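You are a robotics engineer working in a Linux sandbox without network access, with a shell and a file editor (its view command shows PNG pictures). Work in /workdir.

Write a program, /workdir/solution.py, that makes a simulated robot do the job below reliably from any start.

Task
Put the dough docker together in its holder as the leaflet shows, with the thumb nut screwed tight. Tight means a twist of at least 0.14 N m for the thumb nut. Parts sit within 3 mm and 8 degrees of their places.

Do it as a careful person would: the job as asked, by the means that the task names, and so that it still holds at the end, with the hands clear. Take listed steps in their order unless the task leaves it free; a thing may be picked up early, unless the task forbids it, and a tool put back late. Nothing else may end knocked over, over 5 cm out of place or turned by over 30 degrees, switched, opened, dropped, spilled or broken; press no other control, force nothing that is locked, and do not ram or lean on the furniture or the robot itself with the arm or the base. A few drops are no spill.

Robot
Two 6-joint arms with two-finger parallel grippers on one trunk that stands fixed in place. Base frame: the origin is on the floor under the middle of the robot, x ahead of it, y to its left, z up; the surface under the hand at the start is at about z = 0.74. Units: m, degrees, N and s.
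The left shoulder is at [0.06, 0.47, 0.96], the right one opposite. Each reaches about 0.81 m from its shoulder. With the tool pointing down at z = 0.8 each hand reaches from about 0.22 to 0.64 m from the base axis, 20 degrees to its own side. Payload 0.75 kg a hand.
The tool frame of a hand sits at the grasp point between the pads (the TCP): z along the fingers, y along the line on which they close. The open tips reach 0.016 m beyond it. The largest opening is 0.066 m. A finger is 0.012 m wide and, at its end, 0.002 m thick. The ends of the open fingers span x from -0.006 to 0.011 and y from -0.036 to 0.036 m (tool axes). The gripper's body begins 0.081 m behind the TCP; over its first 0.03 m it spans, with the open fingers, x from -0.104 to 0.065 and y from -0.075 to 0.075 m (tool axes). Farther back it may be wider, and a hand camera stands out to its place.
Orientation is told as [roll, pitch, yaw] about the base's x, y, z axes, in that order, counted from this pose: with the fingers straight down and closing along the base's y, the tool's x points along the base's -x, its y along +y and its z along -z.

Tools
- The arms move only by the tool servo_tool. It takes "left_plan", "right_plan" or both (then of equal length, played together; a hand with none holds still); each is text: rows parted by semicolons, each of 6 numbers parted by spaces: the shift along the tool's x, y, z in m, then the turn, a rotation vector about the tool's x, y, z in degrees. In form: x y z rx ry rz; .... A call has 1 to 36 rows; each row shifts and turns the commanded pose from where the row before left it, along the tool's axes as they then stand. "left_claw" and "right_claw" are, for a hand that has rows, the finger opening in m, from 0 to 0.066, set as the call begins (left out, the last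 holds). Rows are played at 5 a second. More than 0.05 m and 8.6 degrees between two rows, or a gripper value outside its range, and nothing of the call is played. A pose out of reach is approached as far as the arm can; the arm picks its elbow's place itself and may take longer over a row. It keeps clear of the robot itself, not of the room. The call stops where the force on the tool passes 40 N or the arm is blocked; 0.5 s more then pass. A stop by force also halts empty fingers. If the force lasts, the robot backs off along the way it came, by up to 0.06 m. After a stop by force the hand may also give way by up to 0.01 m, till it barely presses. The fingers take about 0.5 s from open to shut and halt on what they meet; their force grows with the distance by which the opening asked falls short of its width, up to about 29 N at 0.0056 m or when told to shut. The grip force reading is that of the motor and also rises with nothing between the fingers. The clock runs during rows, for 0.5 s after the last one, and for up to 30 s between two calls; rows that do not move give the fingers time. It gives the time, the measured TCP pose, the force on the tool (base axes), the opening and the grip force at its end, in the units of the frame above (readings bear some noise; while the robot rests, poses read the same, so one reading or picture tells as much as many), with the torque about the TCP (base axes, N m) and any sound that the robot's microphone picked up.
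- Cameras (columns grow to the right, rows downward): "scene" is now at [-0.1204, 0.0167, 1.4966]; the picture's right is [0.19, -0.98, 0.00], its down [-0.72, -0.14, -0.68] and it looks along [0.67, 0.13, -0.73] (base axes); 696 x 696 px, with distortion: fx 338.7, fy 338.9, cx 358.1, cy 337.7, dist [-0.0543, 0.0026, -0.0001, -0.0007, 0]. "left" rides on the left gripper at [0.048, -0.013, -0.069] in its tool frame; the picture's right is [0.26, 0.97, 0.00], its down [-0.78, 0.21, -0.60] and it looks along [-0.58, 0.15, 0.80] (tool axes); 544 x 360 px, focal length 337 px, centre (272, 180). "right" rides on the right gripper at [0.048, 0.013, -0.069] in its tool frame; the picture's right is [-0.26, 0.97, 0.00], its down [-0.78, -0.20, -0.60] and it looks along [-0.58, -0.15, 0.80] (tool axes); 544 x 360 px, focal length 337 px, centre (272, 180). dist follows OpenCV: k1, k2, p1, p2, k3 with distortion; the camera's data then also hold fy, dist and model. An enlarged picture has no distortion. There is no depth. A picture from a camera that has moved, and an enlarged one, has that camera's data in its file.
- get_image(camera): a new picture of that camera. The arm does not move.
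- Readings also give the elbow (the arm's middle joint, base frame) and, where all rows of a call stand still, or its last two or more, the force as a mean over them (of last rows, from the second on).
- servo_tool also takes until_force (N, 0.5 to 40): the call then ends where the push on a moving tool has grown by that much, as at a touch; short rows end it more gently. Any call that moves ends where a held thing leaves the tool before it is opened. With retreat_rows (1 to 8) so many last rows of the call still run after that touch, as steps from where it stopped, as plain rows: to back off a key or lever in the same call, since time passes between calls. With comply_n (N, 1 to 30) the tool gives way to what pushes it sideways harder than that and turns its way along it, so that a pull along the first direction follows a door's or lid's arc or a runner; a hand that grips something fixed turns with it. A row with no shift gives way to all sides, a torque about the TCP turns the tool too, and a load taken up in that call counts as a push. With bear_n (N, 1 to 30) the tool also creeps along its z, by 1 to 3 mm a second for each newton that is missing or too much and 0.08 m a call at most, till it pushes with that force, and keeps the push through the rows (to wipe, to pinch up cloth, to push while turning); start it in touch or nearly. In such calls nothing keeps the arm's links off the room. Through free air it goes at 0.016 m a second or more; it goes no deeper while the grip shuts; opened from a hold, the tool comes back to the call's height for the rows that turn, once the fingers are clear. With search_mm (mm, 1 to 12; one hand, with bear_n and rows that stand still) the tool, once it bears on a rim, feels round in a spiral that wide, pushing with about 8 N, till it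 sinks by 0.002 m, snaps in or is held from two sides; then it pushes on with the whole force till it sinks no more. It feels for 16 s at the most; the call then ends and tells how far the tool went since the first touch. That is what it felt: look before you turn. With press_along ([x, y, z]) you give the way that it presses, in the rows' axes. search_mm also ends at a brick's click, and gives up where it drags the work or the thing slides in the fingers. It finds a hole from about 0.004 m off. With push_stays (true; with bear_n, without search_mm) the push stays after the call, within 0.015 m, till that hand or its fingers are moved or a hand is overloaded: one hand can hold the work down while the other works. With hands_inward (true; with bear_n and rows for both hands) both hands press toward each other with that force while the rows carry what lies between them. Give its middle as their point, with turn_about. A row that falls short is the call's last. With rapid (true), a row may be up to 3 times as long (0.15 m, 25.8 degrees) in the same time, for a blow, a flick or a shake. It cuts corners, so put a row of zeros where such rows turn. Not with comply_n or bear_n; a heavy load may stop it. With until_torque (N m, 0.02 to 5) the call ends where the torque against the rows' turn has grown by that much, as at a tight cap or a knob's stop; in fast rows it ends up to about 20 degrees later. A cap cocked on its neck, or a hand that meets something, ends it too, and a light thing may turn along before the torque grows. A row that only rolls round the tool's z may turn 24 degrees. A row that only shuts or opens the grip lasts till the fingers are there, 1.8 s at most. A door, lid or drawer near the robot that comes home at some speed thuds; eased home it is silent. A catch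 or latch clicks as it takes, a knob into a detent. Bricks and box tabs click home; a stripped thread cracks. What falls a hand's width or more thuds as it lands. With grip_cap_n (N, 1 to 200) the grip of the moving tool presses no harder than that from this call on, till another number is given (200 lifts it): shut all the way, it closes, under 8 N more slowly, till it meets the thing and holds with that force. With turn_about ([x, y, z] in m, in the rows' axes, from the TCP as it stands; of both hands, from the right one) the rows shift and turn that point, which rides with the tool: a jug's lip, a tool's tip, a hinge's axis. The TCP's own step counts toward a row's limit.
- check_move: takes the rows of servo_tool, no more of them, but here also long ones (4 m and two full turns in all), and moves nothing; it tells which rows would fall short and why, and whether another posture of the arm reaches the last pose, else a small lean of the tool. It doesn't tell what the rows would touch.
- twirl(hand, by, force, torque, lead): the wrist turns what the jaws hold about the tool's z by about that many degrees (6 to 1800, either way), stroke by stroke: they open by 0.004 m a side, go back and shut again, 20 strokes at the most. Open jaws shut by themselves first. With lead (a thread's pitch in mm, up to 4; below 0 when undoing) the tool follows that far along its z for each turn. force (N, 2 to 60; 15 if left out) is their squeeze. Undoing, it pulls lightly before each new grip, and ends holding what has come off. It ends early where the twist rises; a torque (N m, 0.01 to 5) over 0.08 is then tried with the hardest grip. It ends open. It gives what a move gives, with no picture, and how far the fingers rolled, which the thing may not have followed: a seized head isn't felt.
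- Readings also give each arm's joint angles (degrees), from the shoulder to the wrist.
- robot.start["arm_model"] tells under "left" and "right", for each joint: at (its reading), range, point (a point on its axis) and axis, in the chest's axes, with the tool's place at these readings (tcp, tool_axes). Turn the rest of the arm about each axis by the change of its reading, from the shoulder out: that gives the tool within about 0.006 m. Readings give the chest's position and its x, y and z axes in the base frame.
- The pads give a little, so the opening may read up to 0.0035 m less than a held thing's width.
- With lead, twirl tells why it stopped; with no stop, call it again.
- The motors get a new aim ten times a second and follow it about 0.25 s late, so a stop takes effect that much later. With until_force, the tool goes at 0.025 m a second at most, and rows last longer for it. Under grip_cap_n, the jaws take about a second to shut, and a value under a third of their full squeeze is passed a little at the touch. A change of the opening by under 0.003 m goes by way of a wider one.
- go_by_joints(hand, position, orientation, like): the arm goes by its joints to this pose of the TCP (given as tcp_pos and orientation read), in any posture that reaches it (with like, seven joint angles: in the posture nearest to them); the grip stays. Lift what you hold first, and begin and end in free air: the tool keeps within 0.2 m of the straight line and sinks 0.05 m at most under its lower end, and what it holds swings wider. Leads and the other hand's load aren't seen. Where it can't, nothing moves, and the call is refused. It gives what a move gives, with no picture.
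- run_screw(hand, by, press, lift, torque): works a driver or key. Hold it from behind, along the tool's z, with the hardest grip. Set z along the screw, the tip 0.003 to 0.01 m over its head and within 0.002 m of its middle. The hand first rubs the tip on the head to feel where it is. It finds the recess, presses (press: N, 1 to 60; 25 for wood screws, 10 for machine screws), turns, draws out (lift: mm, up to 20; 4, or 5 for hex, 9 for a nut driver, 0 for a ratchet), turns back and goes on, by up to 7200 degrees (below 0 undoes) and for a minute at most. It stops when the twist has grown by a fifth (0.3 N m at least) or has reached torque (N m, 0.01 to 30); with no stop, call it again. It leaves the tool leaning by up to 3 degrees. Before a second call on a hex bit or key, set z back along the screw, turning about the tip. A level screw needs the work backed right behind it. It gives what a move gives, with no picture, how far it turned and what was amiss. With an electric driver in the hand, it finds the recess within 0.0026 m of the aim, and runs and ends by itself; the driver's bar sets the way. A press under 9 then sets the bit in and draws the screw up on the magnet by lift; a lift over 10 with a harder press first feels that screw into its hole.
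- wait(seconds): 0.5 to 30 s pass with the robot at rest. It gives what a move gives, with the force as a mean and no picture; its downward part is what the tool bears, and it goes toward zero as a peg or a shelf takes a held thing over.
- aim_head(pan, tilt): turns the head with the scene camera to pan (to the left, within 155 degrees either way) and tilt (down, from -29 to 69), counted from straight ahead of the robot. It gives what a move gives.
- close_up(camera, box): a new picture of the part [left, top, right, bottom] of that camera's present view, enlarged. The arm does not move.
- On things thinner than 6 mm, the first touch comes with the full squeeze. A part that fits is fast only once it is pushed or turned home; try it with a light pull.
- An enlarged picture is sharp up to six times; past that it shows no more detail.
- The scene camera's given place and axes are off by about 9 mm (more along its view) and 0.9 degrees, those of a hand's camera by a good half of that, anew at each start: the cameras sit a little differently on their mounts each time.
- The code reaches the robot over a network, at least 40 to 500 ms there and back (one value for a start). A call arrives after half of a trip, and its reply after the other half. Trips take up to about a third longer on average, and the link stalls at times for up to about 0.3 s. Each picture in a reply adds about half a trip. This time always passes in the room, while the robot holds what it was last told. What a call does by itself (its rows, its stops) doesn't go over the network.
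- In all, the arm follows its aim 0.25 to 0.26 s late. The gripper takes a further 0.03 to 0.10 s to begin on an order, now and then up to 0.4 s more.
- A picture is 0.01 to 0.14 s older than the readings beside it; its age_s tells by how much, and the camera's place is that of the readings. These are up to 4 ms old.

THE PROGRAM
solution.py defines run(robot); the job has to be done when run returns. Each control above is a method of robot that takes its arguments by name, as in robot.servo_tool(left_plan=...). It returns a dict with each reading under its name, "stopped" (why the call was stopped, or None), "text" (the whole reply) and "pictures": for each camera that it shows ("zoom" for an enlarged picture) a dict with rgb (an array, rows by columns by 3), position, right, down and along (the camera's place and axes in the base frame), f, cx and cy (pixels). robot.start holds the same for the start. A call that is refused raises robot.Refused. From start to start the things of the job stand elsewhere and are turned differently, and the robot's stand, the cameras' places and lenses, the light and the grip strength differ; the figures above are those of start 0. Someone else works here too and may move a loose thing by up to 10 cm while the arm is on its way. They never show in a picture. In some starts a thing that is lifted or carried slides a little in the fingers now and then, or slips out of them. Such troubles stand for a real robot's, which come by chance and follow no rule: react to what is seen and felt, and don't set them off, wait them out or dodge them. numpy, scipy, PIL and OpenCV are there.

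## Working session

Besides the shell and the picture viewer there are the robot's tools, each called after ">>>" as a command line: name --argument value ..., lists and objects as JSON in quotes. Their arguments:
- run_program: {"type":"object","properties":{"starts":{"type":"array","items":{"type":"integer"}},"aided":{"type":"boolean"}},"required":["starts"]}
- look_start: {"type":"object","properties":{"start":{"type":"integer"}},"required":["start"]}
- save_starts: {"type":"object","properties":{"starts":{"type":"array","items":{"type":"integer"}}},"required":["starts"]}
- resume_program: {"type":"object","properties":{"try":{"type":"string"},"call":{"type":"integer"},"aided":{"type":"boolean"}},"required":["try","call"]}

Start 0 reads:
time: 0.0
left_tcp_pos: [0.3018, 0.1854, 1.0776]
left_orientation: [0.5, 0.4, 0.0]
left_force: [-0.2, 0.3, 0.0]
left_torque: [-0.01, -0.02, 0.01]
left_width: 0.0659
left_gripper_force: 0.1
left_joint angles: [49.6, 3.3, 0.0, 82.7, 0.1, 94.7, 49.5]
left_elbow: [0.1101, 0.4119, 1.2557]
right_tcp_pos: [0.3312, -0.1243, 1.0468]
right_orientation: [-0.6, 0.5, 0.0]
right_force: [1.1, -0.2, -0.7]
right_torque: [0.01, -0.02, 0.03]
right_width: 0.0659
right_gripper_force: 0.0
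right_joint angles: [51.8, 16.5, 0.0, 70.4, 0.0, 93.8, 51.8]
right_elbow: [0.1479, -0.3581, 1.231]
chest position: [-0.0001, -0.0, 0.9599]
chest axes: [[1.0, 0.0, 0.0], [0.0, 1.0, 0.0], [0.0, 0.0, 1.0]]
head pan, tilt: [10.9, 47.2]
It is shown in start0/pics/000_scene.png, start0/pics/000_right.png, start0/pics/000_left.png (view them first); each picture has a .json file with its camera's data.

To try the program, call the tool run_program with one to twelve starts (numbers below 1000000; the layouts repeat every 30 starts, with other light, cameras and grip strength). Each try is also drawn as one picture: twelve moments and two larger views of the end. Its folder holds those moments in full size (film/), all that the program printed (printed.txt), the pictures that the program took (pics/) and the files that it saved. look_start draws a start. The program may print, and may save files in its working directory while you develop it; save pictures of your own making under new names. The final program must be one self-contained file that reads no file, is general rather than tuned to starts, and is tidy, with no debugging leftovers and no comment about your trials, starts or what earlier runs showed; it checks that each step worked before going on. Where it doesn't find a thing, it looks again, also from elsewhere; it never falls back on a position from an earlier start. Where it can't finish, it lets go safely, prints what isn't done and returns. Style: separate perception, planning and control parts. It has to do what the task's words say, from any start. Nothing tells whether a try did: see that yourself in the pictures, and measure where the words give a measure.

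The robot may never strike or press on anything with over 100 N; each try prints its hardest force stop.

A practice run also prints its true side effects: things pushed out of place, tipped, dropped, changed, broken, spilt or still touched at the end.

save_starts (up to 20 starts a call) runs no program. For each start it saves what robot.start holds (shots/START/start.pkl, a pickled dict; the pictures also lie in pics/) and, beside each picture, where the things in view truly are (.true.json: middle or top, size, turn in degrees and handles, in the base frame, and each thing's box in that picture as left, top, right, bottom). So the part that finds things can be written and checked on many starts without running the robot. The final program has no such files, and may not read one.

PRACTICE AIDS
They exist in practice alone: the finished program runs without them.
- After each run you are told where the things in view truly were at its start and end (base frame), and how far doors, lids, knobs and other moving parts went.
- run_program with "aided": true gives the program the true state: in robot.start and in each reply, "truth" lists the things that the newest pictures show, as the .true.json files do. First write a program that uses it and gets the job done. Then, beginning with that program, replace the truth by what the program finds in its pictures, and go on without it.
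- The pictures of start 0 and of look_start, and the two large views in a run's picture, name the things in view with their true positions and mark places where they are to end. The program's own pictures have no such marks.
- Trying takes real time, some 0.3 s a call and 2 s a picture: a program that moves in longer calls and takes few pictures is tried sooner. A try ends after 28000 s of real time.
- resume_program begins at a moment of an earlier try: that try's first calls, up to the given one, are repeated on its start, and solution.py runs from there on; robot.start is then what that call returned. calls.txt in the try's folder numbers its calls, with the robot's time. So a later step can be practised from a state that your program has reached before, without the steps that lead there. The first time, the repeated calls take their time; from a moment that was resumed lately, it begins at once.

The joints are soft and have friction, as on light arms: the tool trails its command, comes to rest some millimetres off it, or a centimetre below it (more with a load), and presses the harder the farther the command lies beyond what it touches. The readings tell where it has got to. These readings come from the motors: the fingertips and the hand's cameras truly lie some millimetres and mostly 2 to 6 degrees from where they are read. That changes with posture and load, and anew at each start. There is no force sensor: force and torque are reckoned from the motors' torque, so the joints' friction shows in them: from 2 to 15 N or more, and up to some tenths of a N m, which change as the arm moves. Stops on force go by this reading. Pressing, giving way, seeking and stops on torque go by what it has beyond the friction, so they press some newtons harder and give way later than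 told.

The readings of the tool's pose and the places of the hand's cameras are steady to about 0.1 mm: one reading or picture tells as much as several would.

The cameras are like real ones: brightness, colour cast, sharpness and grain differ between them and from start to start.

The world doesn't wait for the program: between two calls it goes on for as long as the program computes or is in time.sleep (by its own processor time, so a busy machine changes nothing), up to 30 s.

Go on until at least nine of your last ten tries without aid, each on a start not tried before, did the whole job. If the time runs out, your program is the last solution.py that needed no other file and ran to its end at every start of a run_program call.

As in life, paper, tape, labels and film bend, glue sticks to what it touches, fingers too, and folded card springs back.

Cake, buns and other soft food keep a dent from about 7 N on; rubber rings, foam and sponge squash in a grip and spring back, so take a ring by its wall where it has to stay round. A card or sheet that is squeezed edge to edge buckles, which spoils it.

```bash
cd /workdir; ls -laR . | head -50; for f in start0/pics/*.json; do echo $f; cat $f; echo; done; nproc; free -g; python3 -V; pip list 2>/dev/null
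```

```text
.:
total 16
drwxr-xr-x  4 agent agent 4096 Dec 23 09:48 .
drwxr-xr-x 22 root  root  4096 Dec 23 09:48 ..
drwxr-xr-x  2 agent agent 4096 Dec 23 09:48 pics
drwxr-xr-x  3 agent agent 4096 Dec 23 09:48 start0

./pics:
total 8
drwxr-xr-x 2 agent agent 4096 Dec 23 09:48 .
drwxr-xr-x 4 agent agent 4096 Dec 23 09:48 ..

./start0:
total 12
drwxr-xr-x 3 agent agent 4096 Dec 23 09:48 .
drwxr-xr-x 4 agent agent 4096 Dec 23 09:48 ..
drwxr-xr-x 2 agent agent 4096 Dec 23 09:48 pics

./start0/pics:
total 1104
drwxr-xr-x 2 agent agent   4096 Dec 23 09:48 .
drwxr-xr-x 3 agent agent   4096 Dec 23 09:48 ..
-rw-r--r-- 1 agent agent    196 Jan  1  1970 000_left.json
-rw-r--r-- 1 agent agent 303431 Jan  1  1970 000_left.png
-rw-r--r-- 1 agent agent    198 Jan  1  1970 000_right.json
-rw-r--r-- 1 agent agent 238939 Jan  1  1970 000_right.png
-rw-r--r-- 1 agent agent    279 Jan  1  1970 000_scene.json
-rw-r--r-- 1 agent agent 557571 Jan  1  1970 000_scene.png
start0/pics/000_left.json
{"position": [0.2549, 0.1715, 1.147], "right": [-0.2546, 0.967, 0.0097], "down": [0.7807, 0.1996, 0.5921], "along": [0.5706, 0.1584, -0.8058], "f": 336.8, "cx": 272.0, "cy": 180.0, "age_s": 0.047}
start0/pics/000_right.json
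{"position": [0.2844, -0.1112, 1.1164], "right": [0.2556, 0.9667, -0.0124], "down": [0.781, -0.1989, 0.592], "along": [0.5699, -0.161, -0.8058], "f": 336.8, "cx": 272.0, "cy": 180.0, "age_s": 0.044}
start0/pics/000_scene.json
{"position": [-0.1204, 0.0167, 1.4966], "right": [0.1899, -0.9818, 0.0], "down": [-0.7202, -0.1393, -0.6796], "along": [0.6673, 0.1291, -0.7336], "f": 338.7, "cx": 358.1, "cy": 337.7, "fy": 338.9, "dist": [-0.0543, 0.0026, -0.0001, -0.0007, 0], "model": "radial", "age_s": 0.024}
2
               total        used        free      shared  buff/cache   available
Mem:               3           0           3           0           0           3
Swap:              0           0           0
Python 3.13.15
```

View /workdir/start0/pics/000_scene.png

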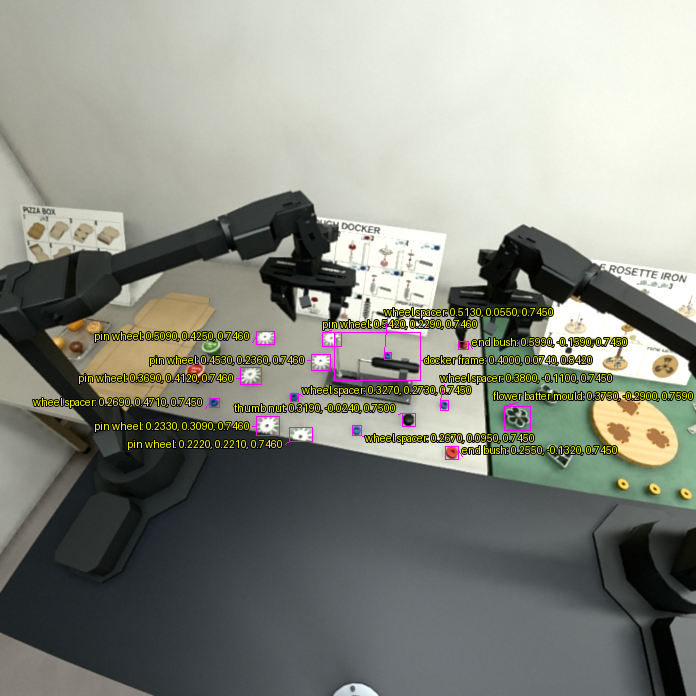

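View /workdir/start0/pics/000_right.png

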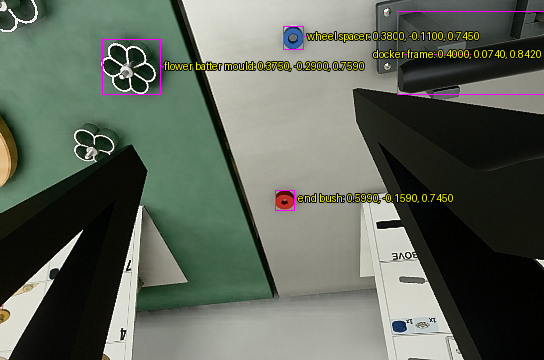

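View /workdir/start0/pics/000_left.png

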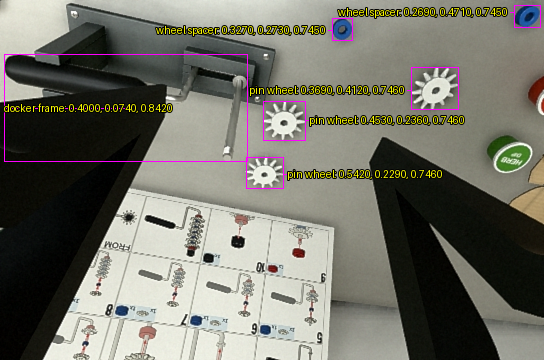

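>>> save_starts --starts '[0,1,2,3,4,5,6,7,8,9,10,11,12,13,14,15,16,17,18,19]'

```text
shots/0: start.pkl, pics/000_scene.true.json, pics/000_right.true.json, pics/000_left.true.json
shots/1: start.pkl, pics/000_scene.true.json, pics/000_right.true.json, pics/000_left.true.json
shots/2: start.pkl, pics/000_scene.true.json, pics/000_right.true.json, pics/000_left.true.json
shots/3: start.pkl, pics/000_scene.true.json, pics/000_right.true.json, pics/000_left.true.json
shots/4: start.pkl, pics/000_scene.true.json, pics/000_right.true.json, pics/000_left.true.json
shots/5: start.pkl, pics/000_scene.true.json, pics/000_right.true.json, pics/000_left.true.json
shots/6: start.pkl, pics/000_scene.true.json, pics/000_right.true.json, pics/000_left.true.json
shots/7: start.pkl, pics/000_scene.true.json, pics/000_right.true.json, pics/000_left.true.json
shots/8: start.pkl, pics/000_scene.true.json, pics/000_right.true.json, pics/000_left.true.json
shots/9: start.pkl, pics/000_scene.true.json, pics/000_right.true.json, pics/000_left.true.json
shots/10: start.pkl, pics/000_scene.true.json, pics/000_right.true.json, pics/000_left.true.json
shots/11: start.pkl, pics/000_scene.true.json, pics/000_right.true.json, pics/000_left.true.json
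shots/12: start.pkl, pics/000_scene.true.json, pics/000_right.true.json, pics/000_left.true.json
shots/13: start.pkl, pics/000_scene.true.json, pics/000_right.true.json, pics/000_left.true.json
shots/14: start.pkl, pics/000_scene.true.json, pics/000_right.true.json, pics/000_left.true.json
shots/15: start.pkl, pics/000_scene.true.json, pics/000_right.true.json, pics/000_left.true.json
shots/16: start.pkl, pics/000_scene.true.json, pics/000_right.true.json, pics/000_left.true.json
shots/17: start.pkl, pics/000_scene.true.json, pics/000_right.true.json, pics/000_left.true.json
shots/18: start.pkl, pics/000_scene.true.json, pics/000_right.true.json, pics/000_left.true.json
shots/19: start.pkl, pics/000_scene.true.json, pics/000_right.true.json, pics/000_left.true.json
```

```bash
cd /workdir; ls -R shots | head -40; cat shots/0/pics/*scene*.true.json; python3 -c "
import pickle
d=pickle.load(open('shots/0/start.pkl','rb'))
for k,v in d.items():
    if k!='pictures': print(k,':',v)
for k,v in d['pictures'].items():
    print(k,{a:b for a,b in v.items() if a!='rgb'})
import numpy,scipy,cv2,PIL
print(numpy.__version__,scipy.__version__,cv2.__version__,PIL.__version__)
"
```

```text
shots:
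0
1
10
11
12
13
14
15
16
17
18
19
2
3
4
5
6
7
8
9

shots/0:
pics
start.pkl

shots/0/pics:
000_left.json
000_left.png
000_left.true.json
000_right.json
000_right.png
000_right.true.json
000_scene.json
000_scene.png
000_scene.true.json

shots/1:
pics
start.pkl
{"time_s": 0.0, "things": [{"name": "end bush", "centre": [0.599, -0.159, 0.745], "size": [0.028, 0.027, 0.011], "yaw": 2.0, "tilt": 0, "foot_top_z": [0.74, 0.751], "box": [458, 341, 468, 349]}, {"name": "pin wheel", "centre": [0.222, 0.221, 0.746], "size": [0.056, 0.056, 0.012], "yaw": -2.0, "tilt": 0, "foot_top_z": [0.74, 0.752], "box": [289, 427, 312, 441]}, {"name": "wheel spacer", "centre": [0.269, 0.471, 0.745], "size": [0.021, 0.02, 0.01], "yaw": 8.0, "tilt": 0, "foot_top_z": [0.74, 0.75], "box": [209, 398, 219, 407]}, {"name": "pin wheel", "centre": [0.369, 0.412, 0.746], "size": [0.056, 0.056, 0.012], "yaw": 83.0, "tilt": 0, "foot_top_z": [0.74, 0.752], "box": [240, 367, 261, 384]}, {"name": "wheel spacer", "centre": [0.327, 0.273, 0.745], "size": [0.021, 0.02, 0.01], "yaw": -48.0, "tilt": 0, "foot_top_z": [0.74, 0.75], "box": [290, 393, 298, 401]}, {"name": "pin wheel", "centre": [0.453, 0.236, 0.746], "size": [0.056, 0.056, 0.012], "yaw": 40.0, "tilt": 0, "foot_top_z": [0.74, 0.752], "box": [311, 354, 330, 370]}, {"name": "wheel spacer", "centre": [0.38, -0.11, 0.745], "size": [0.021, 0.02, 0.01], "yaw": 77.0, "tilt": 0, "foot_top_z": [0.74, 0.75], "box": [440, 400, 448, 410]}, {"name": "pin wheel", "centre": [0.509, 0.425, 0.746], "size": [0.056, 0.056, 0.012], "yaw": -175.0, "tilt": 0, "foot_top_z": [0.74, 0.752], "box": [256, 331, 274, 344]}, {"name": "wheel spacer", "centre": [0.267, 0.095, 0.745], "size": [0.021, 0.02, 0.01], "yaw": -99.0, "tilt": 0, "foot_top_z": [0.74, 0.75], "box": [352, 425, 361,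 435]}, {"name": "pin wheel", "centre": [0.542, 0.229, 0.746], "size": [0.056, 0.056, 0.012], "yaw": 96.0, "tilt": 0, "foot_top_z": [0.74, 0.752], "box": [322, 332, 341, 346]}, {"name": "wheel spacer", "centre": [0.513, 0.055, 0.745], "size": [0.021, 0.02, 0.01], "yaw": 0.0, "tilt": 0, "foot_top_z": [0.74, 0.75], "box": [384, 352, 391, 359]}, {"name": "pin wheel", "centre": [0.233, 0.309, 0.746], "size": [0.056, 0.056, 0.012], "yaw": -74.0, "tilt": 0, "foot_top_z": [0.74, 0.752], "box": [256, 416, 279, 435]}, {"name": "end bush", "centre": [0.255, -0.132, 0.745], "size": [0.028, 0.027, 0.011], "yaw": -15.0, "tilt": 0, "foot_top_z": [0.74, 0.751], "box": [445, 446, 458, 459]}, {"name": "thumb nut", "centre": [0.319, -0.024, 0.75], "size": [0.03, 0.029, 0.02], "yaw": -105.0, "tilt": 0, "foot_top_z": [0.74, 0.76], "box": [402, 413, 415, 426]}, {"name": "docker frame", "centre": [0.4, 0.074, 0.842], "size": [0.208, 0.026, 0.181], "yaw": -90.0, "tilt": 0, "foot_top_z": [0.752, 0.933], "box": [334, 332, 420, 380]}, {"name": "flower batter mould", "centre": [0.375, -0.29, 0.759], "size": [0.055, 0.053, 0.038], "yaw": -110.0, "tilt": 0, "foot_top_z": [0.74, 0.778], "box": [504, 406, 530, 430]}]}stopped : None
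text : time: 0.0
left_tcp_pos: [0.3018, 0.1854, 1.0776]
left_orientation: [0.5, 0.4, 0.0]
left_force: [-0.2, 0.3, 0.0]
left_torque: [-0.01, -0.02, 0.01]
left_width: 0.0659
left_gripper_force: 0.1
left_joint angles: [49.6, 3.3, 0.0, 82.7, 0.1, 94.7, 49.5]
left_elbow: [0.1101, 0.4119, 1.2557]
right_tcp_pos: [0.3312, -0.1243, 1.0468]
right_orientation: [-0.6, 0.5, 0.0]
right_force: [1.1, -0.2, -0.7]
right_torque: [0.01, -0.02, 0.03]
right_width: 0.0659
right_gripper_force: 0.0
right_joint angles: [51.8, 16.5, 0.0, 70.4, 0.0, 93.8, 51.8]
right_elbow: [0.1479, -0.3581, 1.231]
chest position: [-0.0001, -0.0, 0.9599]
chest axes: [[1.0, 0.0, 0.0], [0.0, 1.0, 0.0], [0.0, 0.0, 1.0]]
head pan, tilt: [10.9, 47.2]
time : 0.0
left_tcp_pos : [0.3018, 0.1854, 1.0776]
left_orientation : [0.5, 0.4, 0.0]
left_force : [-0.2, 0.3, 0.0]
left_torque : [-0.01, -0.02, 0.01]
left_width : 0.0659
left_gripper_force : 0.1
left_joint angles : [49.6, 3.3, 0.0, 82.7, 0.1, 94.7, 49.5]
left_elbow : [0.1101, 0.4119, 1.2557]
right_tcp_pos : [0.3312, -0.1243, 1.0468]
right_orientation : [-0.6, 0.5, 0.0]
right_force : [1.1, -0.2, -0.7]
right_torque : [0.01, -0.02, 0.03]
right_width : 0.0659
right_gripper_force : 0.0
right_joint angles : [51.8, 16.5, 0.0, 70.4, 0.0, 93.8, 51.8]
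right_elbow : [0.1479, -0.3581, 1.231]
chest position : [-0.0001, -0.0, 0.9599]
chest axes : [[1.0, 0.0, 0.0], [0.0, 1.0, 0.0], [0.0, 0.0, 1.0]]
head pan, tilt : [10.9, 47.2]
arm_model : {'left': {'at': [49.61, 3.29, 0.0, 82.67, 0.06, 94.7, 49.53], 'range': [[-175.0, 175.0], [-104.0, 70.0], [0.0, 0.0], [2.0, 178.0], [-175.0, 175.0], [-105.0, 126.0], [-175.0, 175.0]], 'point': [[0.06, 0.47, -0.048], [0.06, 0.47, 0.0], [0.06, 0.47, 0.0], [0.1097, 0.4116, 0.2961], [0.239, 0.2596, 0.3102], [0.3036, 0.1837, 0.3172], [0.3027, 0.1845, 0.2125]], 'axis': [[0.0, 0.0, -1.0], [0.7617, 0.648, 0.0], [0.0, 0.0, 0.0], [0.7617, 0.648, 0.0], [-0.6464, 0.7598, -0.0704], [0.7617, 0.6479, -0.0011], [0.0084, -0.0082, 0.9999]], 'slides': [False, False, False, False, False, False, False], 'tcp': [0.302, 0.1853, 0.1175], 'tool_axes': [[-1.0, 0.0007, 0.0076], [0.0008, 1.0, 0.0081], [-0.0076, 0.0082, -0.9999]]}, 'right': {'at': [51.84, 16.54, 0.0, 70.41, 0.05, 93.84, 51.75], 'range': [[-175.0, 175.0], [-104.0, 70.0], [0.0, 0.0], [2.0, 178.0], [-175.0, 175.0], [-105.0, 126.0], [-175.0, 175.0]], 'point': [[0.06, -0.47, -0.0481], [0.06, -0.47, 0.0], [0.06, -0.47, 0.0], [0.148, -0.3579, 0.2706], [0.2714, -0.2009, 0.2813], [0.3331, -0.1224, 0.2866], [0.3321, -0.1235, 0.1818]], 'axis': [[0.0, 0.0, 1.0], [-0.7863, 0.6178, 0.0], [0.0, 0.0, 0.0], [-0.7863, 0.6178, 0.0], [0.6169, 0.7852, 0.0531], [-0.7864, 0.6178, 0.0009], [-0.0092, -0.0103, -0.9999]], 'slides': [False, False, False, False, False, False, False], 'tcp': [0.3313, -0.1244, 0.0868], 'tool_axes': [[-1.0, -0.0008, 0.0084], [-0.0009, 0.9999, -0.0103], [-0.0084, -0.0103, -0.9999]]}}
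scene {'position': array([-0.1204,  0.0167,  1.4966]), 'right': array([ 0.1899, -0.9818,  0.    ]), 'down': array([-0.7202, -0.1393, -0.6796]), 'along': array([ 0.6673,  0.1291, -0.7336]), 'f': 338.7, 'cx': 358.1, 'cy': 337.7, 'fy': 338.9, 'dist': array([-0.0543,  0.0026, -0.0001, -0.0007,  0.    ]), 'model': 'radial', 'age_s': 0.024}
right {'position': array([ 0.2844, -0.1112,  1.1164]), 'right': array([ 0.2556,  0.9667, -0.0124]), 'down': array([ 0.781 , -0.1989,  0.592 ]), 'along': array([ 0.5699, -0.161 , -0.8058]), 'f': 336.8, 'cx': 272.0, 'cy': 180.0, 'age_s': 0.044}
left {'position': array([0.2549, 0.1715, 1.147 ]), 'right': array([-0.2546,  0.967 ,  0.0097]), 'down': array([0.7807, 0.1996, 0.5921]), 'along': array([ 0.5706,  0.1584, -0.8058]), 'f': 336.8, 'cx': 272.0, 'cy': 180.0, 'age_s': 0.047}
2.3.5 1.16.1 4.12.0 12.3.0
```

```bash
cd /workdir; python3 -c "
import json,pickle
from PIL import Image
import numpy as np
for s in range(20):
    d=pickle.load(open(f'shots/{s}/start.pkl','rb'))
    print('---',s,d['head pan, tilt'],d['pictures']['scene']['position'],d['left_tcp_pos'],d['right_tcp_pos'], d['arm_model']['left']['point'][1],d['chest position'])
    T={}
    for c in ['scene','left','right']:
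        for t in json.load(open(f'shots/{s}/pics/000_{c}.true.json'))['things']:
            T[(t['name'],tuple(t['centre']))]=t
    names=sorted(set(k[0] for k in T))
    for n in names:
        L=[t for k,t in T.items() if k[0]==n]
        print('  ',n,len(L),L[0]['size'],[ (t['centre'][:2]) for t in L], [(t['yaw'],t['foot_top_z']) for t in L][:1], set(t['tilt'] for t in L))
for g in range(5):
    im=Image.new('RGB',(1392,1392))
    for i in range(4):
        im.paste(Image.open(f'shots/{g*4+i}/pics/000_scene.png'),(696*(i%2),696*(i//2)))
    im.save(f'/tmp/m{g}.png')
"
```

```text
--- 0 [10.9, 47.2] [-0.1204  0.0167  1.4966] [0.3018, 0.1854, 1.0776] [0.3312, -0.1243, 1.0468] [0.06, 0.47, 0.0] [-0.0001, -0.0, 0.9599]
   docker frame 1 [0.208, 0.026, 0.181] [[0.4, 0.074]] [(-90.0, [0.752, 0.933])] {0}
   end bush 2 [0.028, 0.027, 0.011] [[0.599, -0.159], [0.255, -0.132]] [(2.0, [0.74, 0.751])] {0}
   flower batter mould 1 [0.055, 0.053, 0.038] [[0.375, -0.29]] [(-110.0, [0.74, 0.778])] {0}
   pin wheel 6 [0.056, 0.056, 0.012] [[0.222, 0.221], [0.369, 0.412], [0.453, 0.236], [0.509, 0.425], [0.542, 0.229], [0.233, 0.309]] [(-2.0, [0.74, 0.752])] {0}
   thumb nut 1 [0.03, 0.029, 0.02] [[0.319, -0.024]] [(-105.0, [0.74, 0.76])] {0}
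   wheel spacer 5 [0.021, 0.02, 0.01] [[0.269, 0.471], [0.327, 0.273], [0.38, -0.11], [0.267, 0.095], [0.513, 0.055]] [(8.0, [0.74, 0.75])] {0}
--- 1 [9.9, 54.6] [-0.1283  0.0137  1.4858] [0.2829, 0.0644, 1.0462] [0.3559, -0.2203, 1.0485] [0.06, 0.47, 0.0] [0.0, 0.0002, 0.9601]
   docker frame 1 [0.208, 0.026, 0.181] [[0.4, -0.026]] [(-90.0, [0.752, 0.933])] {0}
   end bush 2 [0.028, 0.027, 0.011] [[0.551, -0.244], [0.552, -0.092]] [(-143.0, [0.74, 0.751])] {0}
   flower batter mould 1 [0.055, 0.053, 0.038] [[0.375, -0.39]] [(-110.0, [0.74, 0.778])] {0}
   heart batter mould 1 [0.057, 0.053, 0.038] [[0.287, -0.48]] [(-82.0, [0.74, 0.778])] {0}
   pin wheel 6 [0.056, 0.056, 0.012] [[0.351, 0.14], [0.284, 0.034], [0.481, -0.018], [0.3, 0.369], [0.529, 0.167], [0.41, 0.293]] [(-67.0, [0.74, 0.752])] {0}
   thumb nut 1 [0.03, 0.029, 0.02] [[0.336, -0.124]] [(-132.0, [0.74, 0.76])] {0}
   wheel spacer 4 [0.021, 0.02, 0.01] [[0.408, -0.153], [0.333, -0.044], [0.352, -0.179], [0.266, -0.254]] [(-53.0, [0.74, 0.75])] {0}
--- 2 [8.2, 53.4] [-0.1266  0.0116  1.4874] [0.365, 0.2047, 1.0475] [0.2841, -0.0577, 1.0791] [0.06, 0.47, 0.0] [0.0002, 0.0, 0.9602]
   docker frame 1 [0.208, 0.026, 0.181] [[0.45, 0.074]] [(-90.0, [0.752, 0.933])] {0}
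   end bush 2 [0.028, 0.027, 0.011] [[0.527, -0.127], [0.595, -0.025]] [(-98.0, [0.74, 0.751])] {0}
   flower batter mould 1 [0.055, 0.053, 0.038] [[0.425, -0.29]] [(-110.0, [0.74, 0.778])] {0}
   pin wheel 6 [0.056, 0.056, 0.012] [[0.589, 0.168], [0.277, 0.224], [0.479, 0.43], [0.373, 0.168], [0.47, 0.25], [0.478, 0.326]] [(98.0, [0.74, 0.752])] {0}
   thumb nut 1 [0.03, 0.029, 0.02] [[0.512, 0.109]] [(55.0, [0.74, 0.76])] {0}
   wheel spacer 5 [0.021, 0.02, 0.01] [[0.523, 0.038], [0.342, 0.001], [0.39, 0.029], [0.334, -0.084], [0.657, -0.141]] [(81.0, [0.74, 0.75])] {0}
--- 3 [10.6, 50.0] [-0.1232  0.0158  1.4923] [0.3395, 0.1015, 1.0466] [0.332, -0.2548, 1.1167] [0.06, 0.47, 0.0] [-0.0, 0.0001, 0.96]
   docker frame 1 [0.208, 0.026, 0.181] [[0.45, -0.076]] [(-90.0, [0.752, 0.933])] {0}
   end bush 2 [0.028, 0.027, 0.011] [[0.6, -0.263], [0.393, -0.168]] [(105.0, [0.74, 0.751])] {0}
   flower batter mould 1 [0.055, 0.053, 0.038] [[0.425, -0.44]] [(-110.0, [0.74, 0.778])] {0}
   pin wheel 6 [0.056, 0.056, 0.012] [[0.498, 0.107], [0.433, 0.269], [0.292, 0.011], [0.398, 0.174], [0.531, -0.037], [0.532, 0.278]] [(-84.0, [0.74, 0.752])] {0}
   thumb nut 1 [0.03, 0.029, 0.02] [[0.4, -0.105]] [(91.0, [0.74, 0.76])] {0}
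   wheel spacer 5 [0.021, 0.02, 0.01] [[0.257, 0.223], [0.384, 0.003], [0.546, -0.187], [0.252, -0.195], [0.548, -0.245]] [(140.0, [0.74, 0.75])] {0}
--- 4 [-2.3, 59.6] [-0.1334 -0.003   1.479 ] [0.3663, 0.2023, 1.047] [0.324, -0.1441, 1.0481] [0.06, 0.47, 0.0] [-0.0, 0.0, 0.9601]
   docker frame 1 [0.208, 0.026, 0.181] [[0.5, -0.126]] [(-90.0, [0.752, 0.933])] {0}
   end bush 2 [0.028, 0.027, 0.011] [[0.598, -0.101], [0.314, -0.203]] [(-85.0, [0.74, 0.751])] {0}
   herb dip 1 [0.049, 0.049, 0.03] [[0.53, 0.355]] [(-90.0, [0.74, 0.77])] {0}
   pin wheel 6 [0.056, 0.056, 0.012] [[0.44, 0.15], [0.384, 0.271], [0.491, 0.266], [0.321, -0.112], [0.666, 0.231], [0.536, 0.105]] [(-180.0, [0.74, 0.752])] {0}
   thumb nut 1 [0.03, 0.029, 0.02] [[0.463, -0.374]] [(-33.0, [0.74, 0.76])] {0}
   tomato dip 1 [0.049, 0.049, 0.03] [[0.44, 0.355]] [(-90.0, [0.74, 0.77])] {0}
   wheel spacer 4 [0.021, 0.02, 0.01] [[0.408, -0.163], [0.645, -0.076], [0.431, 0.0], [0.576, 0.03]] [(-121.0, [0.74, 0.75])] {0}
--- 5 [-3.6, 47.3] [-0.1191 -0.0056  1.4964] [0.2813, 0.0716, 1.0722] [0.3019, -0.1858, 1.0861] [0.06, 0.47, 0.0] [0.0, -0.0001, 0.9599]
   docker frame 1 [0.208, 0.026, 0.181] [[0.4, -0.126]] [(-90.0, [0.752, 0.933])] {0}
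   end bush 2 [0.028, 0.027, 0.011] [[0.474, -0.055], [0.274, 0.01]] [(-118.0, [0.74, 0.751])] {0}
   pin wheel 6 [0.056, 0.056, 0.012] [[0.211, -0.176], [0.227, 0.107], [0.394, 0.139], [0.393, 0.265], [0.49, -0.162], [0.513, 0.019]] [(-91.0, [0.74, 0.752])] {0}
   thumb nut 1 [0.03, 0.029, 0.02] [[0.294, -0.142]] [(-105.0, [0.74, 0.76])] {0}
   tomato dip 1 [0.049, 0.049, 0.03] [[0.34, 0.355]] [(-90.0, [0.74, 0.77])] {0}
   wheel spacer 5 [0.021, 0.02, 0.01] [[0.374, 0.032], [0.296, -0.049], [0.482, -0.256], [0.345, -0.292], [0.277, -0.265]] [(-99.0, [0.74, 0.75])] {0}
--- 6 [11.3, 62.9] [-0.1392  0.0136  1.4749] [0.3263, 0.1388, 1.0473] [0.2789, -0.078, 1.098] [0.06, 0.47, 0.0] [0.0, 0.0001, 0.96]
   docker frame 1 [0.208, 0.026, 0.181] [[0.4, 0.024]] [(-90.0, [0.752, 0.933])] {0}
   dough docker leaflet 1 [0.42, 0.193, 0.265] [[0.712, 0.135]] [(-90.0, [0.74, 1.005])] {0}
   end bush 2 [0.028, 0.027, 0.011] [[0.39, -0.153], [0.449, -0.002]] [(17.0, [0.74, 0.751])] {0}
   flower batter mould 1 [0.055, 0.053, 0.038] [[0.375, -0.34]] [(-110.0, [0.74, 0.778])] {0}
   pin wheel 6 [0.056, 0.056, 0.012] [[0.263, 0.117], [0.324, 0.338], [0.264, 0.229], [0.487, 0.116], [0.541, 0.246], [0.38, 0.22]] [(-9.0, [0.74, 0.752])] {0}
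   thumb nut 1 [0.03, 0.029, 0.02] [[0.343, 0.129]] [(23.0, [0.74, 0.76])] {0}
   wheel spacer 4 [0.021, 0.02, 0.01] [[0.532, 0.026], [0.248, -0.229], [0.259, -0.073], [0.552, -0.033]] [(31.0, [0.74, 0.75])] {0}
--- 7 [6.6, 61.6] [-0.1366  0.0081  1.4765] [0.2782, 0.0839, 1.0857] [0.314, -0.1642, 1.1127] [0.06, 0.47, 0.0] [-0.0001, 0.0, 0.9599]
   docker frame 1 [0.208, 0.026, 0.181] [[0.45, -0.076]] [(-90.0, [0.752, 0.933])] {0}
   end bush 2 [0.028, 0.027, 0.011] [[0.367, -0.193], [0.234, -0.257]] [(121.0, [0.74, 0.751])] {0}
   pin wheel 6 [0.056, 0.056, 0.012] [[0.326, 0.091], [0.358, 0.189], [0.536, 0.171], [0.274, -0.011], [0.334, 0.282], [0.523, -0.136]] [(96.0, [0.74, 0.752])] {0}
   thumb nut 1 [0.03, 0.029, 0.02] [[0.353, -0.249]] [(24.0, [0.74, 0.76])] {0}
   wheel spacer 5 [0.021, 0.02, 0.01] [[0.379, -0.07], [0.307, -0.196], [0.564, -0.057], [0.514, -0.215], [0.443, -0.221]] [(-89.0, [0.74, 0.75])] {0}
--- 8 [-7.0, 45.8] [-0.1181 -0.011   1.4986] [0.282, 0.0694, 1.0465] [0.2964, -0.1944, 1.116] [0.06, 0.47, 0.0] [-0.0001, -0.0001, 0.96]
   docker frame 1 [0.208, 0.026, 0.181] [[0.4, -0.126]] [(-90.0, [0.752, 0.933])] {0}
   end bush 2 [0.028, 0.027, 0.011] [[0.278, -0.26], [0.441, -0.273]] [(-67.0, [0.74, 0.751])] {0}
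   herb dip 1 [0.049, 0.049, 0.03] [[0.43, 0.355]] [(-90.0, [0.74, 0.77])] {0}
   pin wheel 6 [0.056, 0.056, 0.012] [[0.491, -0.105], [0.326, 0.236], [0.283, -0.102], [0.368, 0.055], [0.476, 0.074], [0.42, 0.232]] [(-169.0, [0.74, 0.752])] {0}
   thumb nut 1 [0.03, 0.029, 0.02] [[0.471, -0.378]] [(-39.0, [0.74, 0.76])] {0}
   tomato dip 1 [0.049, 0.049, 0.03] [[0.34, 0.355]] [(-90.0, [0.74, 0.77])] {0}
   wheel spacer 4 [0.021, 0.02, 0.01] [[0.335, -0.215], [0.615, -0.285], [0.467, -0.032], [0.525, -0.288]] [(-30.0, [0.74, 0.75])] {0}
--- 9 [3.9, 52.9] [-0.1252  0.0056  1.4881] [0.3274, 0.261, 1.0486] [0.287, -0.0395, 1.0466] [0.06, 0.47, 0.0] [-0.0, 0.0001, 0.9601]
   docker frame 1 [0.208, 0.026, 0.181] [[0.45, -0.026]] [(-90.0, [0.752, 0.933])] {0}
   end bush 2 [0.028, 0.027, 0.011] [[0.377, 0.079], [0.347, -0.19]] [(3.0, [0.74, 0.751])] {0}
   pin wheel 6 [0.056, 0.056, 0.012] [[0.355, 0.157], [0.656, 0.367], [0.458, 0.306], [0.567, -0.024], [0.304, 0.33], [0.47, 0.212]] [(93.0, [0.74, 0.752])] {0}
   thumb nut 1 [0.03, 0.029, 0.02] [[0.344, -0.099]] [(-100.0, [0.74, 0.76])] {0}
   tomato dip 1 [0.049, 0.049, 0.03] [[0.39, 0.455]] [(-90.0, [0.74, 0.77])] {0}
   wheel spacer 5 [0.021, 0.02, 0.01] [[0.283, 0.069], [0.55, 0.14], [0.29, 0.239], [0.402, -0.061], [0.393, -0.245]] [(-94.0, [0.74, 0.75])] {0}
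--- 10 [9.0, 47.2] [-0.1199  0.0139  1.4966] [0.3145, 0.1635, 1.0477] [0.3411, -0.0946, 1.0464] [0.06, 0.47, 0.0] [0.0, -0.0001, 0.96]
   docker frame 1 [0.208, 0.026, 0.181] [[0.4, 0.024]] [(-90.0, [0.752, 0.933])] {0}
   end bush 2 [0.028, 0.027, 0.011] [[0.51, -0.221], [0.386, -0.22]] [(-48.0, [0.74, 0.751])] {0}
   flower batter mould 1 [0.055, 0.053, 0.038] [[0.375, -0.34]] [(-110.0, [0.74, 0.778])] {0}
   pin wheel 6 [0.056, 0.056, 0.012] [[0.265, 0.198], [0.227, 0.319], [0.473, 0.068], [0.42, 0.345], [0.383, 0.221], [0.306, 0.416]] [(49.0, [0.74, 0.752])] {0}
   thumb nut 1 [0.03, 0.029, 0.02] [[0.525, 0.002]] [(97.0, [0.74, 0.76])] {0}
   wheel spacer 5 [0.021, 0.02, 0.01] [[0.221, 0.065], [0.565, 0.303], [0.473, 0.225], [0.369, -0.171], [0.311, 0.012]] [(82.0, [0.74, 0.75])] {0}
--- 11 [-22.4, 49.7] [-0.1279 -0.0326  1.4928] [0.3964, 0.4707, 1.1006] [0.36, -0.4787, 1.1052] [0.06, 0.47, 0.0] [-0.0, 0.0, 0.9599]
   docker frame 1 [0.208, 0.026, 0.181] [[0.4, -0.226]] [(-90.0, [0.752, 0.933])] {0}
   end bush 2 [0.028, 0.027, 0.011] [[0.463, -0.294], [0.274, -0.368]] [(-137.0, [0.74, 0.751])] {0}
   pin wheel 6 [0.056, 0.056, 0.012] [[0.327, -0.069], [0.437, 0.075], [0.28, -0.224], [0.25, 0.094], [0.419, -0.016], [0.479, -0.127]] [(-102.0, [0.74, 0.752])] {0}
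   pizza box 1 [0.193, 0.153, 0.003] [[0.356, 0.46]] [(-90.0, [0.74, 0.743])] {0}
   thumb nut 1 [0.03, 0.029, 0.02] [[0.348, -0.421]] [(-168.0, [0.74, 0.76])] {0}
   wheel spacer 5 [0.021, 0.02, 0.01] [[0.323, 0.028], [0.404, -0.399], [0.322, -0.353], [0.461, -0.206], [0.5, -0.39]] [(-71.0, [0.74, 0.75])] {0}
--- 12 [-4.0, 51.9] [-0.1242 -0.0059  1.4895] [0.2933, 0.1992, 1.1026] [0.282, -0.0661, 1.0466] [0.06, 0.47, 0.0] [0.0, 0.0001, 0.9601]
   docker frame 1 [0.208, 0.026, 0.181] [[0.45, -0.076]] [(-90.0, [0.752, 0.933])] {0}
   end bush 2 [0.028, 0.027, 0.011] [[0.573, -0.126], [0.449, -0.222]] [(-110.0, [0.74, 0.751])] {0}
   herb dip 1 [0.049, 0.049, 0.03] [[0.48, 0.405]] [(-90.0, [0.74, 0.77])] {0}
   pin wheel 6 [0.056, 0.056, 0.012] [[0.311, -0.218], [0.291, 0.315], [0.558, 0.018], [0.433, 0.105], [0.575, 0.14], [0.658, 0.233]] [(-174.0, [0.74, 0.752])] {0}
   thumb nut 1 [0.03, 0.029, 0.02] [[0.266, -0.314]] [(-13.0, [0.74, 0.76])] {0}
   tomato dip 1 [0.049, 0.049, 0.03] [[0.39, 0.405]] [(-90.0, [0.74, 0.77])] {0}
   wheel spacer 4 [0.021, 0.02, 0.01] [[0.315, 0.025], [0.387, 0.186], [0.436, 0.268], [0.36, -0.056]] [(131.0, [0.74, 0.75])] {0}
--- 13 [6.7, 56.1] [-0.1295  0.0092  1.4836] [0.2839, 0.0611, 1.0468] [0.3929, -0.2996, 1.0713] [0.06, 0.47, 0.0] [0.0, 0.0001, 0.9599]
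   docker frame 1 [0.208, 0.026, 0.181] [[0.45, -0.076]] [(-90.0, [0.752, 0.933])] {0}
   end bush 2 [0.028, 0.027, 0.011] [[0.401, -0.19], [0.519, -0.173]] [(100.0, [0.74, 0.751])] {0}
   flower batter mould 1 [0.055, 0.053, 0.038] [[0.425, -0.44]] [(-110.0, [0.74, 0.778])] {0}
   pin wheel 6 [0.056, 0.056, 0.012] [[0.279, -0.068], [0.281, 0.198], [0.496, 0.325], [0.42, 0.147], [0.515, 0.039], [0.538, 0.15]] [(33.0, [0.74, 0.752])] {0}
   thumb nut 1 [0.03, 0.029, 0.02] [[0.583, -0.211]] [(-129.0, [0.74, 0.76])] {0}
   wheel spacer 5 [0.021, 0.02, 0.01] [[0.284, 0.019], [0.508, -0.089], [0.3, -0.226], [0.609, 0.108], [0.472, -0.29]] [(118.0, [0.74, 0.75])] {0}
--- 14 [25.0, 55.4] [-0.1355  0.0335  1.4846] [0.2807, 0.2167, 1.1338] [0.2881, -0.0351, 1.046] [0.06, 0.47, 0.0] [-0.0, -0.0002, 0.9598]
   docker frame 1 [0.208, 0.026, 0.181] [[0.5, 0.174]] [(-90.0, [0.752, 0.933])] {0}
   end bush 2 [0.028, 0.027, 0.011] [[0.331, -0.094], [0.549, 0.03]] [(27.0, [0.74, 0.751])] {0}
   flower batter mould 1 [0.055, 0.053, 0.038] [[0.475, -0.19]] [(-110.0, [0.74, 0.778])] {0}
   pin wheel 6 [0.056, 0.056, 0.012] [[0.462, 0.422], [0.584, 0.146], [0.628, 0.257], [0.504, 0.519], [0.607, 0.405], [0.4, 0.302]] [(-139.0, [0.74, 0.752])] {0}
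   thumb nut 1 [0.03, 0.029, 0.02] [[0.293, 0.032]] [(177.0, [0.74, 0.76])] {0}
   wheel spacer 5 [0.021, 0.02, 0.01] [[0.408, 0.049], [0.352, 0.064], [0.463, -0.004], [0.617, -0.021], [0.417, 0.127]] [(41.0, [0.74, 0.75])] {0}
--- 15 [9.8, 61.5] [-0.137   0.0121  1.4766] [0.3657, 0.2035, 1.0471] [0.3354, -0.1137, 1.0471] [0.06, 0.47, 0.0] [0.0, -0.0, 0.9602]
   docker frame 1 [0.208, 0.026, 0.181] [[0.5, -0.026]] [(-90.0, [0.752, 0.933])] {0}
   end bush 2 [0.028, 0.027, 0.011] [[0.384, 0.054], [0.563, 0.032]] [(7.0, [0.74, 0.751])] {0}
   pin wheel 6 [0.056, 0.056, 0.012] [[0.341, 0.229], [0.483, 0.306], [0.621, -0.071], [0.35, 0.146], [0.429, -0.09], [0.575, 0.191]] [(171.0, [0.74, 0.752])] {0}
   thumb nut 1 [0.03, 0.029, 0.02] [[0.557, -0.243]] [(-91.0, [0.74, 0.76])] {0}
   tomato dip 1 [0.049, 0.049, 0.03] [[0.44, 0.455]] [(-90.0, [0.74, 0.77])] {0}
   wheel spacer 5 [0.021, 0.02, 0.01] [[0.385, -0.215], [0.509, -0.216], [0.311, -0.239], [0.302, -0.055], [0.485, 0.16]] [(12.0, [0.74, 0.75])] {0}
--- 16 [-3.3, 52.8] [-0.125  -0.0047  1.4882] [0.2775, 0.0845, 1.1063] [0.3629, -0.2073, 1.0477] [0.06, 0.47, 0.0] [0.0, 0.0, 0.9601]
   docker frame 1 [0.208, 0.026, 0.181] [[0.45, -0.076]] [(-90.0, [0.752, 0.933])] {0}
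   end bush 2 [0.028, 0.027, 0.011] [[0.344, -0.204], [0.568, -0.101]] [(-179.0, [0.74, 0.751])] {0}
   flower batter mould 1 [0.055, 0.053, 0.038] [[0.425, -0.44]] [(-110.0, [0.74, 0.778])] {0}
   pin wheel 6 [0.056, 0.056, 0.012] [[0.412, 0.272], [0.455, 0.105], [0.295, 0.042], [0.281, 0.211], [0.371, 0.138], [0.512, 0.273]] [(148.0, [0.74, 0.752])] {0}
   thumb nut 1 [0.03, 0.029, 0.02] [[0.288, -0.169]] [(31.0, [0.74, 0.76])] {0}
   wheel spacer 5 [0.021, 0.02, 0.01] [[0.378, -0.102], [0.562, -0.045], [0.59, 0.083], [0.551, -0.173], [0.298, -0.086]] [(131.0, [0.74, 0.75])] {0}
--- 17 [4.6, 46.5] [-0.1184  0.0072  1.4976] [0.2877, 0.039, 1.0784] [0.3012, -0.1861, 1.1223] [0.06, 0.47, 0.0] [0.0, -0.0, 0.9601]
   docker frame 1 [0.208, 0.026, 0.181] [[0.45, -0.076]] [(-90.0, [0.752, 0.933])] {0}
   end bush 2 [0.028, 0.027, 0.011] [[0.355, -0.268], [0.411, -0.264]] [(-113.0, [0.74, 0.751])] {0}
   pin wheel 6 [0.056, 0.056, 0.012] [[0.294, 0.003], [0.291, 0.319], [0.282, 0.127], [0.718, 0.25], [0.52, -0.093], [0.411, 0.165]] [(-13.0, [0.74, 0.752])] {0}
   thumb nut 1 [0.03, 0.029, 0.02] [[0.488, -0.278]] [(-40.0, [0.74, 0.76])] {0}
   wheel spacer 5 [0.021, 0.02, 0.01] [[0.317, 0.197], [0.551, 0.14], [0.405, -0.131], [0.355, -0.184], [0.275, -0.215]] [(-124.0, [0.74, 0.75])] {0}
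--- 18 [7.9, 61.8] [-0.1371  0.0098  1.4762] [0.3369, 0.11, 1.0468] [0.297, -0.1934, 1.1013] [0.06, 0.47, 0.0] [-0.0001, 0.0001, 0.9599]
   docker frame 1 [0.208, 0.026, 0.181] [[0.4, -0.026]] [(-90.0, [0.752, 0.933])] {0}
   dough docker leaflet 1 [0.42, 0.193, 0.265] [[0.702, 0.04]] [(-97.0, [0.74, 1.005])] {0}
   end bush 2 [0.028, 0.027, 0.011] [[0.426, -0.172], [0.35, -0.123]] [(135.0, [0.74, 0.751])] {0}
   flower batter mould 1 [0.055, 0.053, 0.038] [[0.375, -0.39]] [(-110.0, [0.74, 0.778])] {0}
   pin wheel 6 [0.056, 0.056, 0.012] [[0.342, 0.244], [0.226, 0.359], [0.444, 0.164], [0.408, 0.339], [0.517, 0.016], [0.559, 0.367]] [(146.0, [0.74, 0.752])] {0}
   thumb nut 1 [0.03, 0.029, 0.02] [[0.335, 0.011]] [(-80.0, [0.74, 0.76])] {0}
   wheel spacer 3 [0.021, 0.02, 0.01] [[0.27, 0.172], [0.351, -0.243], [0.373, 0.154]] [(-87.0, [0.74, 0.75])] {0}
--- 19 [1.5, 53.7] [-0.126   0.0021  1.487 ] [0.2979, 0.1919, 1.1151] [0.3372, -0.1078, 1.0471] [0.06, 0.47, 0.0] [-0.0, 0.0, 0.9601]
   docker frame 1 [0.208, 0.026, 0.181] [[0.45, 0.024]] [(-90.0, [0.752, 0.933])] {0}
   end bush 2 [0.028, 0.027, 0.011] [[0.501, 0.123], [0.363, -0.028]] [(116.0, [0.74, 0.751])] {0}
   flower batter mould 1 [0.055, 0.053, 0.038] [[0.425, -0.34]] [(-110.0, [0.74, 0.778])] {0}
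   pin wheel 6 [0.056, 0.056, 0.012] [[0.366, 0.248], [0.383, 0.337], [0.275, 0.282], [0.59, 0.075], [0.34, 0.141], [0.568, 0.395]] [(111.0, [0.74, 0.752])] {0}
   thumb nut 1 [0.03, 0.029, 0.02] [[0.383, -0.225]] [(87.0, [0.74, 0.76])] {0}
   wheel spacer 5 [0.021, 0.02, 0.01] [[0.363, 0.051], [0.613, 0.168], [0.333, -0.21], [0.512, -0.069], [0.299, -0.075]] [(-129.0, [0.74, 0.75])] {0}
```

View /tmp/m0.png

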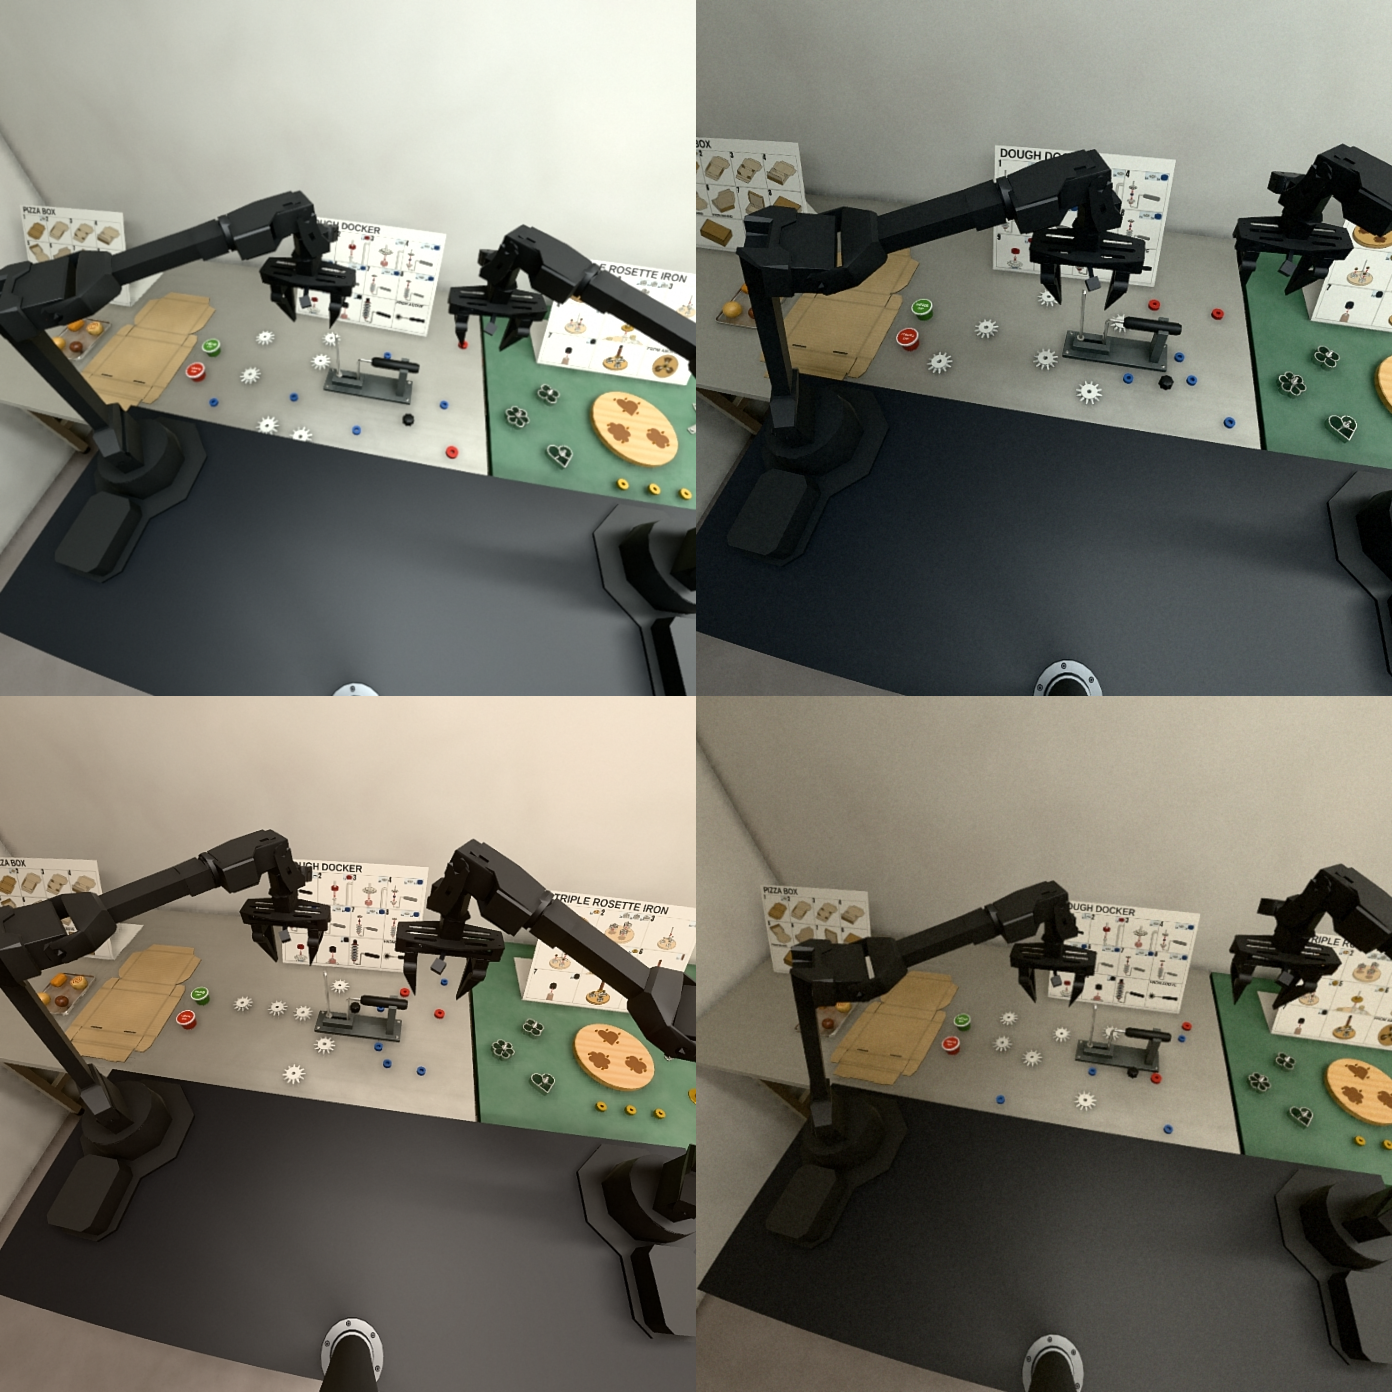

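```bash
cd /workdir; cat > solution.py <<'E'
import numpy as np, cv2
from scipy.spatial.transform import Rotation as Rot
R0=np.diag([-1.,1,-1])
def ori2R(o): return Rot.from_euler('xyz',o,degrees=True).as_matrix()@R0
def rows(p0,Ra,p1,Rb,n):
    rv=Rot.from_matrix(Ra.T@Rb).as_rotvec()/n
    out=[];R=Ra
    for i in range(n):
        d=R.T@(p1-p0)/n
        out.append(' '.join('%.5f'%v for v in [*d,*np.degrees(rv)]))
        R=R@Rot.from_rotvec(rv).as_matrix()
    return ';'.join(out)
def pix(c,p):
    d=np.array(p)-c['position']
    return c['cx']+c['f']*(d@c['right'])/(d@c['along']),c['cy']+c['f']*(d@c['down'])/(d@c['along'])
def run(robot):
    s=robot.start
    print([a for a in dir(robot) if not a.startswith('_')])
    r=robot.servo_tool(left_plan=rows(np.array(s['left_tcp_pos']),ori2R(s['left_orientation']),np.array([.3,.5,1.05]),R0,12),
      right_plan=rows(np.array(s['right_tcp_pos']),ori2R(s['right_orientation']),np.array([.3,-.5,1.05]),R0,12))
    print(r['text'],r.keys(),r['pictures'].keys())
    r=robot.aim_head(pan=8,tilt=40)
    print(r['text'],r['pictures'].keys())
    r=robot.get_image(camera='scene')
    print(r['text'],r.keys())
    c=r['pictures']['scene']
    u,v=pix(c,[.70,.135,.87])
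    print(u,v)
    for b in [[u-95,v-80,u+95,v+80],[u-90,v-60,u,v+10],[u-10,v-60,u+90,v+10],[u-90,v-10,u,v+70],[u-10,v-10,u+90,v+70]]:
        r=robot.close_up(camera='scene',box=[int(x) for x in b])
        print(r['text'],{k:(x if k!='rgb' else x.shape) for k,x in r['pictures']['zoom'].items()})
    u,v=pix(c,[.4,.074,.82])
    r=robot.close_up(camera='scene',box=[int(x) for x in [u-60,v-60,u+60,v+60]])
    r=robot.close_up(camera='left',box=[200,100,400,260])
    print(r['text'],{k:(x if k!='rgb' else x.shape) for k,x in r['pictures']['zoom'].items()})
E
```

```text
(no output)
```

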